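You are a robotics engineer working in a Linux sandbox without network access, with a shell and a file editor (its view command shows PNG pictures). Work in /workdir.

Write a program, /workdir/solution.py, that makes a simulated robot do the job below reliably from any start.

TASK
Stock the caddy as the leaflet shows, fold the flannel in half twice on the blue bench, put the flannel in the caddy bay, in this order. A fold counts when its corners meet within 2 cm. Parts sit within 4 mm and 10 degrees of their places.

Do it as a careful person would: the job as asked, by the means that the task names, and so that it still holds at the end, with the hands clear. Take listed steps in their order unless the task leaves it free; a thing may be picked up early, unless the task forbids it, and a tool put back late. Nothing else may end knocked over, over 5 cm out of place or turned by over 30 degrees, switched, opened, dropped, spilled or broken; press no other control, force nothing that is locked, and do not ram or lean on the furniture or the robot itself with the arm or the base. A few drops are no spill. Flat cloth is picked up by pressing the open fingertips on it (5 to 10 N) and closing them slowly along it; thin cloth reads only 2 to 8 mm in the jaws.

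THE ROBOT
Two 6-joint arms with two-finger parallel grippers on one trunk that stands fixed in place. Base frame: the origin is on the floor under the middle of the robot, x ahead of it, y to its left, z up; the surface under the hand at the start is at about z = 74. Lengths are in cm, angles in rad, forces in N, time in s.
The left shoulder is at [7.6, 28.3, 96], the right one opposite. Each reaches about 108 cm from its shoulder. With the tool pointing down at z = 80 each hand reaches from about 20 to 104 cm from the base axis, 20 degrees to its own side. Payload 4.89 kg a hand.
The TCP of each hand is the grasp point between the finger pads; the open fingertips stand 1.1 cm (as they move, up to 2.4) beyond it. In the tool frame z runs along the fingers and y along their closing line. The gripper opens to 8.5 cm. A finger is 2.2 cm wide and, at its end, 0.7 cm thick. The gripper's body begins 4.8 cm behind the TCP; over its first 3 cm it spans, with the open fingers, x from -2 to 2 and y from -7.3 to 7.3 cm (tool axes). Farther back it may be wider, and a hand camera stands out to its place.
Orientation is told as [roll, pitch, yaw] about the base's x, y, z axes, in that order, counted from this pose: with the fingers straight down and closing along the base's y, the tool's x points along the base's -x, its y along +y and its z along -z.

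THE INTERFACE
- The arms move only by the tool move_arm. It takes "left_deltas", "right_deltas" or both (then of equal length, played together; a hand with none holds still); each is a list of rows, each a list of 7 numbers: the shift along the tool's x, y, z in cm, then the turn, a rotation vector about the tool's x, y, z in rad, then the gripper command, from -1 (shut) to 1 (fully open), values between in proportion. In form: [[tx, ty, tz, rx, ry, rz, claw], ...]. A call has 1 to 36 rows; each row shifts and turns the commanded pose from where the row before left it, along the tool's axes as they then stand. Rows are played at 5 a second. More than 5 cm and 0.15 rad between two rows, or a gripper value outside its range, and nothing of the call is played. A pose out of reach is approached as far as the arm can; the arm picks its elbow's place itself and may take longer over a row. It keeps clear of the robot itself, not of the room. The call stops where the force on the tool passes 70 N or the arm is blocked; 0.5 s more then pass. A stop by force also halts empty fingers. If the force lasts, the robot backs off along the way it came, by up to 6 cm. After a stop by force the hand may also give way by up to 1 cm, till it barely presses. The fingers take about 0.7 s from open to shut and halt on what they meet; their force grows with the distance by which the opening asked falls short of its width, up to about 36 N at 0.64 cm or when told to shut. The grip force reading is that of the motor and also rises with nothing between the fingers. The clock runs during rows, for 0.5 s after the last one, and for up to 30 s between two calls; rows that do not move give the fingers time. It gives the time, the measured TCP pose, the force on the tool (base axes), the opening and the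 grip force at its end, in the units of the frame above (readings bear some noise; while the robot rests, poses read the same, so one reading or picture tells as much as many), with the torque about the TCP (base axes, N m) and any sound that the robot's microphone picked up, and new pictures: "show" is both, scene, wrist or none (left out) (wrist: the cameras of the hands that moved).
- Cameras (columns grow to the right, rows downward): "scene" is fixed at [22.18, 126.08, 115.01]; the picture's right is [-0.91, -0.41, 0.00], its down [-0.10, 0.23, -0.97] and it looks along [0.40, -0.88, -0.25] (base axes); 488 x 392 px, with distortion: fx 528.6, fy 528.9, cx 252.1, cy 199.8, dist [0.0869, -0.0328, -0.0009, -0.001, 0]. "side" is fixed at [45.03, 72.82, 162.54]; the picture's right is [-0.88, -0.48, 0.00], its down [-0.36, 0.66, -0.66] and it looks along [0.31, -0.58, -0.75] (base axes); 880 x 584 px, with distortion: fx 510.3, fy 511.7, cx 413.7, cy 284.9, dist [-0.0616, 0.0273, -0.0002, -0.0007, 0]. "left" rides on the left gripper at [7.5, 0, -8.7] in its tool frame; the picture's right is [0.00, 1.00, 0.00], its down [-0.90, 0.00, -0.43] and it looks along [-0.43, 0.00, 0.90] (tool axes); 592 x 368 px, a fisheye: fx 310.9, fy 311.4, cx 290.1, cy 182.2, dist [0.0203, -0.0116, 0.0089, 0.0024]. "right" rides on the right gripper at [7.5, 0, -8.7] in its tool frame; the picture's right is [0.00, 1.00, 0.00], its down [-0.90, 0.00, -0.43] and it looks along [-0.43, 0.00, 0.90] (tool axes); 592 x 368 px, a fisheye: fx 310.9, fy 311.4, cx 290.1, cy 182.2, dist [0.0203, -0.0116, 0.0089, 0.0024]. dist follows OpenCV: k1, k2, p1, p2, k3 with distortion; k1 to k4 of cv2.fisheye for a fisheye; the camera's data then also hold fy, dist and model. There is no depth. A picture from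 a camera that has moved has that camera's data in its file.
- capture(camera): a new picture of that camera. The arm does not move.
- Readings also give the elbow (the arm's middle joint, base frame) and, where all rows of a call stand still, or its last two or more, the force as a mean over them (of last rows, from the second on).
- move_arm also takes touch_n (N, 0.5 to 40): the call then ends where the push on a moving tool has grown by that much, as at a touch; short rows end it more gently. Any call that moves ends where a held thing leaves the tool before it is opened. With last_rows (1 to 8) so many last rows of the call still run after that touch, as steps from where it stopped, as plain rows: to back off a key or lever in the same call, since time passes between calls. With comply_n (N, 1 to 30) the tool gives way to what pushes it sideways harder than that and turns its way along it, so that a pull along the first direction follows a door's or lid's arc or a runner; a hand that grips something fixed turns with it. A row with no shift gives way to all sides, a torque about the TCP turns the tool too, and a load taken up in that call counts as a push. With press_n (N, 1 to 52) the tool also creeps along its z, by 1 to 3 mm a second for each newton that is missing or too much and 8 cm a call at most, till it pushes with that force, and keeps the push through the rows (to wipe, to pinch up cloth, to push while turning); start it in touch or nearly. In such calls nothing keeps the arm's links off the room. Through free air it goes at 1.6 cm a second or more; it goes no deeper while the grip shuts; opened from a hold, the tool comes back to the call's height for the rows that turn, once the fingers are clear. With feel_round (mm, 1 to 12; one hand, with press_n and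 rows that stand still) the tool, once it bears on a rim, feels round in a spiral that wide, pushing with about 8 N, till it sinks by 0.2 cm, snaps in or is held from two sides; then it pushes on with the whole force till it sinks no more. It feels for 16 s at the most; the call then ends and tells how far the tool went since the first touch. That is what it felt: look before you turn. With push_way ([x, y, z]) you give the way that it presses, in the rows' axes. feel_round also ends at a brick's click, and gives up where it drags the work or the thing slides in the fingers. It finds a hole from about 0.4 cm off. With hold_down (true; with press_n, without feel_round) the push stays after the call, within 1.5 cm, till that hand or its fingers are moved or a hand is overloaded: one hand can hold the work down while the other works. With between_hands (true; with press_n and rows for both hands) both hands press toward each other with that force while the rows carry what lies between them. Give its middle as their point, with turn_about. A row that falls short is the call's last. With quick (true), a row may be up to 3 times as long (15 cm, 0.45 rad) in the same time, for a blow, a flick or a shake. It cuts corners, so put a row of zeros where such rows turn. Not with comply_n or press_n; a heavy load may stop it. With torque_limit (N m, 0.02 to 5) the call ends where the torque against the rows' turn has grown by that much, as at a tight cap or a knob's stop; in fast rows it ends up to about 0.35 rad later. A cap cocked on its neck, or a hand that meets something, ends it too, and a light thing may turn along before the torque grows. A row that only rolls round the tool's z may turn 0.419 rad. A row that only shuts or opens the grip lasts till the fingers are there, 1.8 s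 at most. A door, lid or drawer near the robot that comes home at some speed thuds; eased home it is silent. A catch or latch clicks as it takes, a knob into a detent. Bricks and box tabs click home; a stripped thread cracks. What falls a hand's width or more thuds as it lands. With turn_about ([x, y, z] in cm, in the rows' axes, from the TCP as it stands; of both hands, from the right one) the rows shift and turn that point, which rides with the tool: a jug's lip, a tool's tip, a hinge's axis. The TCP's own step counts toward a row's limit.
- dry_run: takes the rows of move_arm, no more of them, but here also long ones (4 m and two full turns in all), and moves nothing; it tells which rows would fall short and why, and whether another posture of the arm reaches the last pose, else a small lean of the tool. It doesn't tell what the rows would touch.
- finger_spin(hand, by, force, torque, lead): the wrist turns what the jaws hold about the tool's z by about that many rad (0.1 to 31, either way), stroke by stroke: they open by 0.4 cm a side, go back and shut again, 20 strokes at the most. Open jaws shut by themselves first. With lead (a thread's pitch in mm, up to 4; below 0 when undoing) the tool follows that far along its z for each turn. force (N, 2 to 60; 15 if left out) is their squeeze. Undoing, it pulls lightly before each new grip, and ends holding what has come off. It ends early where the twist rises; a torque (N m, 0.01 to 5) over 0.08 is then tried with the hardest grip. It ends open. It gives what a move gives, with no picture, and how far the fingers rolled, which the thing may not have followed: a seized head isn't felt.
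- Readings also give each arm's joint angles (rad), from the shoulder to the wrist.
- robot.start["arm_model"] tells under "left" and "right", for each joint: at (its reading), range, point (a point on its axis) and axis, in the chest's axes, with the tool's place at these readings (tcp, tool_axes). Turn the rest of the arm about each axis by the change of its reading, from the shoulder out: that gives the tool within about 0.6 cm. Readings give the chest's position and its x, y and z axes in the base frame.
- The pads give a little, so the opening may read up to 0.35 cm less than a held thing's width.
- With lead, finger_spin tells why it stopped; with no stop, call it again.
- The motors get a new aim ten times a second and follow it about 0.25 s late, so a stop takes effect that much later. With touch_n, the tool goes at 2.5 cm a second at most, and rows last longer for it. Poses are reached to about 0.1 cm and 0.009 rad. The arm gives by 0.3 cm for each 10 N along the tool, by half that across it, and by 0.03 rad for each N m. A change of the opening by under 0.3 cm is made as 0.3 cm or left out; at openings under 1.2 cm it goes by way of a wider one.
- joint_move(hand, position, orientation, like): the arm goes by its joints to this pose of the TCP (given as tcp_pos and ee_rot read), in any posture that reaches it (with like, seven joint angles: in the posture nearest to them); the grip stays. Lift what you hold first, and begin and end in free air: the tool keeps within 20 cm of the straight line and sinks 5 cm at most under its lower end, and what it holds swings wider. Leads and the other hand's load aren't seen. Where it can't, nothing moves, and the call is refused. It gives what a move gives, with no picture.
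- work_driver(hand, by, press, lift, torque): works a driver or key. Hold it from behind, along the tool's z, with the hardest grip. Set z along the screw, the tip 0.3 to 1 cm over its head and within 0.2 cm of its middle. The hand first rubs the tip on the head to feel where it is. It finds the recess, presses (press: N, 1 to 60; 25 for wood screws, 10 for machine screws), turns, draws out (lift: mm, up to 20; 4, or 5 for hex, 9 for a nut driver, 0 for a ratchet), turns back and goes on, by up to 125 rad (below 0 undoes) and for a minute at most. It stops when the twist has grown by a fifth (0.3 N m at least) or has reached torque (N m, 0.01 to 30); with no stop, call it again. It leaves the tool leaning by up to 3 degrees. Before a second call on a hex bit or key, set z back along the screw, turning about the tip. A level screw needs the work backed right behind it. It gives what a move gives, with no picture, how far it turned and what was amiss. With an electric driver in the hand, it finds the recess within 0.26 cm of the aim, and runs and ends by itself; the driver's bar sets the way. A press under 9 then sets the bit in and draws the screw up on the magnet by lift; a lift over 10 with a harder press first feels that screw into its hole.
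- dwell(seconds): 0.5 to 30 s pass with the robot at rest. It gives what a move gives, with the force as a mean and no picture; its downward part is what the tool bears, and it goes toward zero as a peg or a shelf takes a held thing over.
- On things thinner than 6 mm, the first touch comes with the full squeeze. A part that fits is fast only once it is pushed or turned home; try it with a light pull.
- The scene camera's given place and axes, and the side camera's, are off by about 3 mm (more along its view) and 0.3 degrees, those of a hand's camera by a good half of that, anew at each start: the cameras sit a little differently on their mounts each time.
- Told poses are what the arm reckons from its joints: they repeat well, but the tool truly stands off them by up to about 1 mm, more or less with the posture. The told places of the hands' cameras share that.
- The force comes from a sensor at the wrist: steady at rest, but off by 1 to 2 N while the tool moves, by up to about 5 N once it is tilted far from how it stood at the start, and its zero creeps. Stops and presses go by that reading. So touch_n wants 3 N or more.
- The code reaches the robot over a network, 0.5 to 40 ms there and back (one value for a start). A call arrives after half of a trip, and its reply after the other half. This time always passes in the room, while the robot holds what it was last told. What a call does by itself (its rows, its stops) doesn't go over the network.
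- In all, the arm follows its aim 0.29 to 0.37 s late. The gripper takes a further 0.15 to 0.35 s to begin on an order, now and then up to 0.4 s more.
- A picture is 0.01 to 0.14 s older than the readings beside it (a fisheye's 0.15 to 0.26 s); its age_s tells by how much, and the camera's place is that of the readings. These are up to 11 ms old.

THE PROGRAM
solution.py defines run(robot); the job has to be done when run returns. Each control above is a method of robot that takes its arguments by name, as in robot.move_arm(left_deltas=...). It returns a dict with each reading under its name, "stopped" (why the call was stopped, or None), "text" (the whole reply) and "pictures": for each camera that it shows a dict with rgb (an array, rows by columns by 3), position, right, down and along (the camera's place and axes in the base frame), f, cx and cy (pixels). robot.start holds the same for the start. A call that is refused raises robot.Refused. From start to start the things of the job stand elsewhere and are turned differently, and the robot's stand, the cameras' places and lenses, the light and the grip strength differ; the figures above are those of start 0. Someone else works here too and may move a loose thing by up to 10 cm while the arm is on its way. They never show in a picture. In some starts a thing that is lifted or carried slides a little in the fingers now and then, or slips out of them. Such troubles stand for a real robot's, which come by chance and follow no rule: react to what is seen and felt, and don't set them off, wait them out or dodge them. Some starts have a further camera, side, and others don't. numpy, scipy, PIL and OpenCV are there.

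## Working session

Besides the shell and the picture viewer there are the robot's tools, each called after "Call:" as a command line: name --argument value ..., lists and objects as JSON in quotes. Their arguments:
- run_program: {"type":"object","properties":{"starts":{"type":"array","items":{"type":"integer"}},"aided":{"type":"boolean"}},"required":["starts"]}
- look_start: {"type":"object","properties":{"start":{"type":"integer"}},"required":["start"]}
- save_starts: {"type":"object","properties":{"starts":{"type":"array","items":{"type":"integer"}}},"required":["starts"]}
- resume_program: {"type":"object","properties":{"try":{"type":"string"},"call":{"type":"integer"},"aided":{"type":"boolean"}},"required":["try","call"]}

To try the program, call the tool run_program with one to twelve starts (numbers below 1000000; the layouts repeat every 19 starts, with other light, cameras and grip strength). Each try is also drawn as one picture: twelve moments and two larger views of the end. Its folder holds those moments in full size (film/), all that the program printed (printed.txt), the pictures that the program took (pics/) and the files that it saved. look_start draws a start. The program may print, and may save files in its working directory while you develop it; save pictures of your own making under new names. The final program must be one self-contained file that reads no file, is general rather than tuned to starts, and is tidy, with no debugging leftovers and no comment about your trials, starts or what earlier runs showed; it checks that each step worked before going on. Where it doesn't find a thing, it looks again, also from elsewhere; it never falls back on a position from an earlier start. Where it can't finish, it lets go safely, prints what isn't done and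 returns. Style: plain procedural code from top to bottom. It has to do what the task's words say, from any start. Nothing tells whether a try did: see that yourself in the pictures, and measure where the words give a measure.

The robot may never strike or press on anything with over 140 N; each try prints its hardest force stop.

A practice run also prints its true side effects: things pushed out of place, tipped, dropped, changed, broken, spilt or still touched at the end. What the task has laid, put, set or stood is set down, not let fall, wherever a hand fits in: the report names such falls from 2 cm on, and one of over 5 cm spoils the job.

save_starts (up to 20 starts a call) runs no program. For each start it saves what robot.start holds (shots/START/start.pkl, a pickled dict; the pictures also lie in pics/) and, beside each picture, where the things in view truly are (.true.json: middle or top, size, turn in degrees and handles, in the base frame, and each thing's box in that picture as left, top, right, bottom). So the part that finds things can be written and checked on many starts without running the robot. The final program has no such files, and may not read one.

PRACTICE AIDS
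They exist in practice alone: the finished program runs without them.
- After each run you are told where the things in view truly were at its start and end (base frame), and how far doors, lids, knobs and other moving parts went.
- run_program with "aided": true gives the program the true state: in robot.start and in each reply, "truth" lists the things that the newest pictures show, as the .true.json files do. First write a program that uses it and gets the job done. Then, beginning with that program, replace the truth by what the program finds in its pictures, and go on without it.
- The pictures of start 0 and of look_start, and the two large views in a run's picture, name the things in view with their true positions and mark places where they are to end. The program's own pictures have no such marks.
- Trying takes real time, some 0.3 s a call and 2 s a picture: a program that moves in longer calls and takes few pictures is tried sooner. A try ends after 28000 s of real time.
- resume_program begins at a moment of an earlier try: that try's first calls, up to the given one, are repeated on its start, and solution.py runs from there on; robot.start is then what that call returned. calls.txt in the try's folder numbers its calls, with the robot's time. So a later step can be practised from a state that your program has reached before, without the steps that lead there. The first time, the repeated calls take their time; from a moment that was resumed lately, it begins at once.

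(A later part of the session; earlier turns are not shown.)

```bash
cd /workdir; ls; wc -l src/*.py
```

```text
all.py
an.py
an2.py
an3.py
b.sh
build.py
cl.sh
dev
devcam.py
g.sh
kv.py
lg.sh
lint.py
mont.py
off.py
ov.py
pics
runs
shots
show.py
solution.py
src
src_old1
src_old2
src_old3
src_old4
src_old5
src_old6
src_old7
src_old8
src_old9
start0
sv.py
t1.py
t10.py
t11.py
t12.py
t13.py
t14.py
t15.py
t16.py
t17.py
t2.py
t20.py
t21.py
t22.py
t23.py
t24.py
t25.py
t26.py
t27.py
t28.py
t29.py
t3.py
t30.py
t4.py
t5.py
t6.py
t7.py
t8.py
t9.py
truth.py
v
   403 src/a_core.py
   108 src/b_caddy.py
   156 src/c_parts.py
   410 src/d_stock.py
   206 src/e_flannel.py
   250 src/f_handle.py
   163 src/g_spread.py
   431 src/h_fold.py
    98 src/i_main.py
  2225 total
```

```bash
cd /workdir; cat src/a_core.py
```

```text
"""Stock the shoe-shine caddy, spread and fold the flannel, and lay it in the caddy's bay.

Lengths are in cm, angles in rad, all in the base frame. Everything is found with the hand cameras.
"""
import itertools
import math
import time, pickle  #DEV

import cv2
import numpy as np
from scipy import ndimage
from scipy.optimize import least_squares
from scipy.spatial.transform import Rotation

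BENCH_Z = 74.0
AHEAD = np.array([1.0, 0.0])
LEFT = np.array([0.0, 1.0])
UP = np.array([0.0, 0.0, 1.0])
DOWN = np.diag([-1.0, 1.0, -1.0])
HANDS = ("left", "right")
OTHER = {"left": "right", "right": "left"}
SIDE = {"left": 1.0, "right": -1.0}
CAMERA_AT = np.array([7.5, 0.0, -8.7])
OPEN = 8.5

state = {}
np.set_printoptions(precision=2, suppress=True, linewidth=200)  #DEV
def log(*a):  #DEV
    if 'logf' in state: print(f"[{state['reply']['time']:.0f}|{state['calls']}|{time.time()-state['t0']:.0f}]", *a, file=state['logf'], flush=True)  #DEV
def ft(tag, snap=False):  #DEV
    if snap:  #DEV
        r = state["robot"].capture(camera="scene"); state["calls"] += 1  #DEV
        if r.get("truth"): state["T"].update({t["name"]: t for t in r["truth"]})  #DEV
    f = state["T"].get("flannel")  #DEV
    if f and "own_corners" in f: c = np.array(f["own_corners"]); log("FT", tag, c.tolist(), "open", f["lies_open"], "top", f["top_z"], "sides", np.linalg.norm(c - np.roll(c, 1, 0), axis=1).round(1), np.linalg.norm(c[:2] - c[2:], axis=1).round(1)); return c  #DEV


def rel(tag, hands):  #DEV
    c = ft(tag, True)  #DEV
    if c is not None: [log("REL", tag, h, tip_of(h), opening(h)) for h in hands]  #DEV
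def keep(tag):  #DEV
    pickle.dump({k: v for k, v in state.items() if k not in ("robot", "logf", "reply", "pose", "t0")}, open(f"s{state['calls']:04d}.pkl", "wb")); log("KEEP", tag, state["calls"])  #DEV
def restore(robot, path):  #DEV
    begin(robot); state.update(pickle.load(open("/workdir/runs/" + path, "rb"))); note(robot.start); state["calls"] -= 1  #DEV
class Trouble(Exception):
    """A step did not work out."""


# ---------------------------------------------------------------- geometry

def unit(v):
    return np.asarray(v, float) / (np.linalg.norm(v) + 1e-12)


def heading(angle):
    return np.array([math.cos(angle), math.sin(angle)])


def bearing(v):
    return math.atan2(v[1], v[0])


def across(v):
    return np.array([-v[1], v[0]])


def frame(angle):
    """Rows for the way of this angle and the way to its left."""
    return np.array([heading(angle), across(heading(angle))])


def wrap(angle, period=2 * math.pi):
    return (angle + period / 2) % period - period / 2


def at_height(xy, z):
    return np.array([xy[0], xy[1], z], float)


def spin(rotvec):
    return cv2.Rodrigues(np.asarray(rotvec, float))[0]


def angle_between(a, b):
    return Rotation.from_matrix(a.T @ b).magnitude()


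def tool_axes(yaw=0.0, lean=(0.0, 0.0)):
    """Fingers down, turned by yaw, then their tips swung toward `lean` by its length."""
    return spin([lean[1], -lean[0], 0.0]) @ spin(yaw * UP) @ DOWN


def yaw_and_lean(axes):
    lean = unit(axes[:2, 2]) * math.acos(np.clip(-axes[2, 2], -1, 1))
    return bearing((spin([-lean[1], lean[0], 0.0]) @ axes @ DOWN)[:, 0]), lean


def tip_length(width):
    """How far the fingertips stand beyond the TCP at this opening."""
    return math.sqrt(5.73 ** 2 - (width / 2 - 0.54) ** 2) - 3.27


def shoulder(hand):
    return np.array([6.0, 42.0 * SIDE[hand], 96.0])


def arm_plane(hand, position, axes):
    """The wrist's place as seen from the shoulder, and the bearing of the upright plane in which the arm swings."""
    wrist = position - 24.2 * axes[:, 2] - shoulder(hand)
    return wrist, bearing(wrist) + SIDE[hand] * math.asin(13.4 / max(np.hypot(*wrist[:2]), 30.0))


def spare_reach(hand, position, axes):
    """Length left in the arm at this pose; negative where the pose cannot be taken."""
    wrist, plane = arm_plane(hand, position, axes)
    normal = at_height(across(heading(plane)), 0)
    link = np.cross(axes[:, 2], normal)
    if np.hypot(*wrist[:2]) < 30 or np.linalg.norm(link) < 0.35 or abs(yaw_and_lean(axes)[0] - plane) > 2.8:
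        return -1.0
    return 81.7 - np.linalg.norm(wrist - (wrist @ normal) * normal - 10.0 * unit(link))


def arm_balls(hand, position, axes):
    """Rows of (x, y, z, radius) that cover the end of the forearm, the wrist, the gripper and, in the last six, the fingers."""
    wrist, plane = arm_plane(hand, position, axes)
    normal = at_height(across(heading(plane)), 0)
    link = unit(np.cross(axes[:, 2], normal))
    knee = wrist - 10.0 * link
    forearm = knee + SIDE[hand] * 13.4 * normal
    rods = [(wrist, knee - 4.0 * link, 4.5), (knee, forearm, 5.0), (forearm, 0.7 * forearm + 5.0 * UP, 4.5)]
    rods = [(start + shoulder(hand), end + shoulder(hand), radius) for start, end, radius in rods]
    rods += [(position + axes @ start, position + axes @ end, radius) for start, end, radius in (
        ((0, -5.0, -4.5), (0, 5.0, -4.5), 2.3), ((0, 0, -8), (0, 0, -28), 4.2), ((4, 0, -12), CAMERA_AT, 2.5),
        ((-4.5, 0, -10.5), (-4.5, 0, -13), 2.2), ((0, -2.5, 0), (0, 2.5, 0), 2.0))]
    return np.vstack([np.c_[np.linspace(start, end, 6), np.full(6, radius)] for start, end, radius in rods])


def gap_between(first, second):
    """The least distance between two sets of balls."""
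    return (np.linalg.norm(first[:, None, :3] - second[:, :3], axis=-1) - first[:, None, 3] - second[:, 3]).min()


def outward(hand, xy):
    return unit(np.asarray(xy)[:2] - shoulder(hand)[:2])


# ---------------------------------------------------------------- moving the arms

def note(reply):
    state["reply"] = reply
    state["calls"] += 1  #DEV
    if reply.get("truth"): state["T"].update({t["name"]: t for t in reply["truth"]})  #DEV
    for hand in HANDS:
        axes = Rotation.from_euler("xyz", reply[hand + "_ee_rot"]).as_matrix() @ DOWN
        state["pose"][hand] = (np.array(reply[hand + "_tcp_pos"], float), axes)
    return reply


def begin(robot):
    state.update(robot=robot, pose={}, mount={hand: np.zeros(6) for hand in HANDS})
    state.update(calls=-1, T={}, t0=time.time(), logf=open("log.txt", "w"), shots=0)  #DEV
    note(robot.start)
    state["asked"] = {hand: min(opening(hand), OPEN) for hand in HANDS}


def place_of(hand):
    return state["pose"][hand][0]


def axes_of(hand):
    return state["pose"][hand][1]


def yaw_of(hand):
    return yaw_and_lean(axes_of(hand))[0]


def opening(hand):
    return state["reply"][hand + "_width"]


def play(tracks, **options):
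    """Plays lists of (position, axes, opening), one entry a row. Tells whether nothing stopped them."""
    count = max(len(track) for track in tracks.values())
    tracks = {hand: track + track[-1:] * (count - len(track)) for hand, track in tracks.items()}
    before = dict(state["pose"])
    for first in range(0, count, 36):
        deltas = {}
        for hand, track in tracks.items():
            rows = []
            for position, axes, width in track[first:first + 36]:
                last_position, last_axes = before[hand]
                turn = Rotation.from_matrix(last_axes.T @ axes).as_rotvec()
                row = [*last_axes.T @ (position - last_position), *turn, np.clip(2 * width / OPEN - 1, -1, 1)]
                rows.append([float(value) for value in row])
                before[hand] = (position, axes)
                state["asked"][hand] = width
            deltas[hand + "_deltas"] = rows
        reply = note(state["robot"].move_arm(**deltas, show="none", **options))
        for h in tracks: log("   mv", h, place_of(h), "err", place_of(h) - before[h][0], f"{angle_between(axes_of(h), before[h][1]):.3f}", "ypl", np.r_[yaw_and_lean(axes_of(h))], "F", reply[h + "_contact_force"], "M", np.round(100 * axes_of(h).T @ reply[h + "_moment"], 1), "w", opening(h), reply[h + "_grip_force"], (reply["stopped"] or "")[:110], options or "", [v for k, v in reply.items() if "sound" in k or "heard" in k] or "")  #DEV
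        if not reply["stopped"] and max(np.linalg.norm(place_of(hand) - before[hand][0]) for hand in tracks) > 1.5: log("TEXT", reply["text"][520:1000].replace("\n", " "))  #DEV
        if reply["stopped"] or max(np.linalg.norm(place_of(hand) - before[hand][0]) for hand in tracks) > 2.0:
            return False
    return True


def travel(ways, step=4.0, rest=0, **options):
    """Takes the hands together through lists of (position, axes, opening); None keeps a value."""
    now = {hand: (*state["pose"][hand], state["asked"][hand]) for hand in ways}
    tracks = {hand: [] for hand in ways}
    for index in range(max(len(way) for way in ways.values())):
        goals, count = {}, 1
        for hand, way in ways.items():
            wish = (*way[min(index, len(way) - 1)], None, None, None)
            goals[hand] = [old if new is None else new for old, new in zip(now[hand], wish)]
            turn = np.r_[yaw_and_lean(goals[hand][1])] - np.r_[yaw_and_lean(now[hand][1])]
            count = max(count, math.ceil(np.linalg.norm(goals[hand][0] - now[hand][0]) / step),
                        math.ceil((abs(turn[0]) + np.linalg.norm(turn[1:])) / 0.14))
        for hand in ways:
            start, end = (np.r_[(pose[0], *yaw_and_lean(pose[1]))] for pose in (now[hand], goals[hand]))
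            for mix in np.linspace(start, end, count + 1)[1:]:
                tracks[hand].append((mix[:3], tool_axes(mix[3], mix[4:]), goals[hand][2]))
        now = goals
    return play({hand: track + track[-1:] * rest for hand, track in tracks.items()}, **options)


def move(hand, position=None, axes=None, width=None, **options):
    return travel({hand: [(position, axes, width)]}, **options)


def settle(hand, position, axes):
    """Trims away what is left of the pose error."""
    for _ in range(4):
        tip_error = place_of(hand) - position + 5 * (axes_of(hand) - axes)[:, 2]
        if np.linalg.norm(tip_error) < 0.04 and angle_between(axes_of(hand), axes) < 0.006:
            break
        move(hand, position, axes, rest=1)


def route(hand, position, axes, height, width=None):
    """Way points that go up to `height`, across and down again."""
    start = place_of(hand)
    way = [(at_height(start, height),)] if start[2] < height - 0.5 else []
    way.append((at_height(position, max(height, position[2])), axes, width))
    return way + ([(position,)] if position[2] < height else [])


def park(*hands):
    rests = {hand: np.array([46.0, 50.0 * SIDE[hand], 104.0]) for hand in hands}
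    ways = {hand: route(hand, rest, tool_axes(), BENCH_Z + 14) for hand, rest in rests.items() if np.linalg.norm(place_of(hand) - rest) > 1}
    if ways:
        travel(ways, step=4.8)


# ---------------------------------------------------------------- pictures

def mounted(view, mount):
    """The camera's place and axes, corrected for how it sits on the hand."""
    position, axes = view["told"]
    return {**view, "position": position + axes @ mount[:3], "axes": axes @ spin(mount[3:])}


def project(view, points):
    local = (np.asarray(points, float) - view["position"]) @ view["axes"]
    radius = np.hypot(local[..., 0], local[..., 1]) + 1e-9
    angle = np.arctan2(radius, local[..., 2])
    bent = angle * np.polyval([*view["dist"][::-1], 1.0], angle ** 2)
    return view["centre"] + view["focal"] * local[..., :2] * (bent / radius)[..., None]


def rays(view, pixels):
    flat = (np.asarray(pixels, float) - view["centre"]) / view["focal"]
    bent = np.linalg.norm(flat, axis=-1) + 1e-9
    angle = bent
    for _ in range(5):
        angle = bent / np.polyval([*view["dist"][::-1], 1.0], angle ** 2)
    local = np.concatenate([flat * (np.sin(angle) / bent)[..., None], np.cos(angle)[..., None]], -1)
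    return local @ view["axes"].T


def on_level(view, pixels, z):
    ray = rays(view, pixels)
    return view["position"] + ray * ((z - view["position"][2]) / np.minimum(ray[..., 2], -1e-3))[..., None]


def sample(image, pixels, outside=0.0):
    return ndimage.map_coordinates(np.asarray(image, np.float32), [pixels[..., 1], pixels[..., 0]], order=1, cval=outside)


def box_points(xs, ys, zs):
    return np.array([[x, y, z] for x in xs for y in ys for z in zs], float)


def hull_mask(view, clouds, margin=0):
    mask = np.zeros(view["rgb"].shape[:2], np.uint8)
    for cloud in clouds:
        cv2.fillConvexPoly(mask, cv2.convexHull(np.round(project(view, cloud)).astype(np.int32)), 1)
    return cv2.dilate(mask, disc(margin)) > 0


def disc(radius):
    return cv2.getStructuringElement(cv2.MORPH_ELLIPSE, (2 * int(radius) + 1,) * 2)


def finger_clouds(position, axes, width):
    """Convex point sets that cover the fingers and their links."""
    half, tip, clouds = width / 2, tip_length(width), []
    for side in (-1, 1):
        end = box_points((-1.1, 1.1), (side * half, side * (half + 0.75)), (tip,))
        root = box_points((-1.1, 1.1), (side * half, side * (half + 1.3)), (tip - 3.8,))
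        knuckle = box_points((-1.9, 1.9), (side * (half + 0.1), side * (half + 3.3)), (tip - 3.9,))
        base = box_points((-2.0, 2.0), (side * 0.5, side * 7.0), (-4.8, -7.0))
        clouds += [np.vstack([end, root]), np.vstack([knuckle, base])]
    return [position + cloud @ axes.T for cloud in clouds]


def make_view(picture, hand, pose, width):
    """A picture with its camera, and with its colours taken relative to the bench's blue."""
    axes = np.array([picture["right"], picture["down"], picture["along"]], float).T
    view = mounted({"rgb": np.asarray(picture["rgb"]), "told": (np.array(picture["position"], float), axes),
                    "centre": np.array([picture["cx"], picture["cy"]]), "dist": list(picture["dist"]),
                    "focal": np.array([picture["f"], picture["fy"]]), "pose": pose}, state["mount"][hand])
    colour = cv2.GaussianBlur(view["rgb"].astype(np.float32), (0, 0), 0.8) + 1
    blue = (colour[..., 2] > 1.3 * colour[..., 0]) & (colour[..., 2] > 1.1 * colour[..., 1]) & (colour[..., 2] > 40)
    if blue.mean() > 0.04 or ("blue", hand) not in state:
        state["blue", hand] = np.median(colour[blue], 0) if blue.any() else np.array([70.0, 87.0, 107.0])
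    colour /= state["blue", hand]
    logs = np.log(colour)
    view.update(colour=colour, red=logs[..., 0] - logs[..., 1], blue=logs[..., 2] - logs[..., 1], light=logs[..., 1])
    view["seen"] = ~hull_mask(view, finger_clouds(*pose, width), 7)
    view["bench"] = (np.abs(view["red"] - view["blue"]) < 0.2) & (np.abs(view["blue"]) < 0.14) & view["seen"]
    return view


def look(hand):
    reply = state["robot"].capture(camera=hand)
    picture = reply["pictures"][hand]
    state["calls"] += 1; state["shots"] += 1  #DEV
    if reply.get("truth"): state["T"].update({t["name"]: t for t in reply["truth"]})  #DEV
    pickle.dump((picture, hand, state["pose"][hand], opening(hand), state["mount"][hand], reply.get("truth")), open(f"v{state['calls']:04d}.pkl", "wb"))  #DEV
    log("   look", hand)  #DEV
    return make_view(picture, hand, state["pose"][hand], opening(hand))


def camera_pose(camera, yaw=0.0, lean=(0.0, 0.0)):
    axes = tool_axes(yaw, lean)
    return np.asarray(camera, float) - axes @ CAMERA_AT, axes


# ---------------------------------------------------------------- maps of the bench

CELL = 0.25
MAP_ORIGIN = np.array([40.0, -80.0])
MAP_XY = MAP_ORIGIN + CELL * np.stack(np.mgrid[:380, :640], -1)


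def to_map(view, image, z=BENCH_Z):
    points = np.concatenate([MAP_XY, np.full(MAP_XY.shape[:2] + (1,), z)], -1)
    return sample(image, project(view, points))


def map_value(grid, xy, outside=0.0):
    return sample(grid, ((np.asarray(xy)[..., :2] - MAP_ORIGIN) / CELL)[..., ::-1], outside)


def largest(mask):
    labels, count = ndimage.label(mask)
    return labels == 1 + np.argmax(np.bincount(labels.ravel())[1:]) if count else np.zeros_like(mask, bool)


def filled_hull(mask):
    hull = np.zeros(mask.shape, np.uint8)
    if mask.any():
        cv2.fillConvexPoly(hull, cv2.convexHull(np.argwhere(mask)[:, ::-1].astype(np.int32)), 1)
    return hull > 0


def bare_bench(views):
    """Map of where some picture shows the bare blue top."""
    bare = np.any([to_map(view, view["bench"]) > 0.5 for view in views], 0).astype(np.uint8)
    return cv2.morphologyEx(cv2.morphologyEx(bare, cv2.MORPH_CLOSE, disc(1)), cv2.MORPH_OPEN, disc(2)) > 0


def depth_inside(mask):
    return ndimage.distance_transform_edt(mask) * CELL


def note_things(free):
    """Keeps maps of how far each place is from what takes up the bench's top, and from its edge."""
    taken = cv2.morphologyEx((state["top"] & ~free).astype(np.uint8), cv2.MORPH_OPEN, disc(5)) > 0
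    taken |= caddy_map(0.0) | block_map()
    state["room"] = depth_inside(~taken) - depth_inside(taken)
    state["inside"] = depth_inside(state["top"]) - depth_inside(~state["top"])


def overlap(balls, height):
    """How deep these balls reach into the bench, or into things of this height on it."""
    low = balls[:, 2] - balls[:, 3] - BENCH_Z
    things = np.minimum(balls[:, 3] - map_value(state["room"], balls, 9.0), height - low)
    bench = np.minimum(balls[:, 3] + map_value(state["inside"], balls, -9.0), -low)
    return max(things.max(), bench.max(), 0.0)
```

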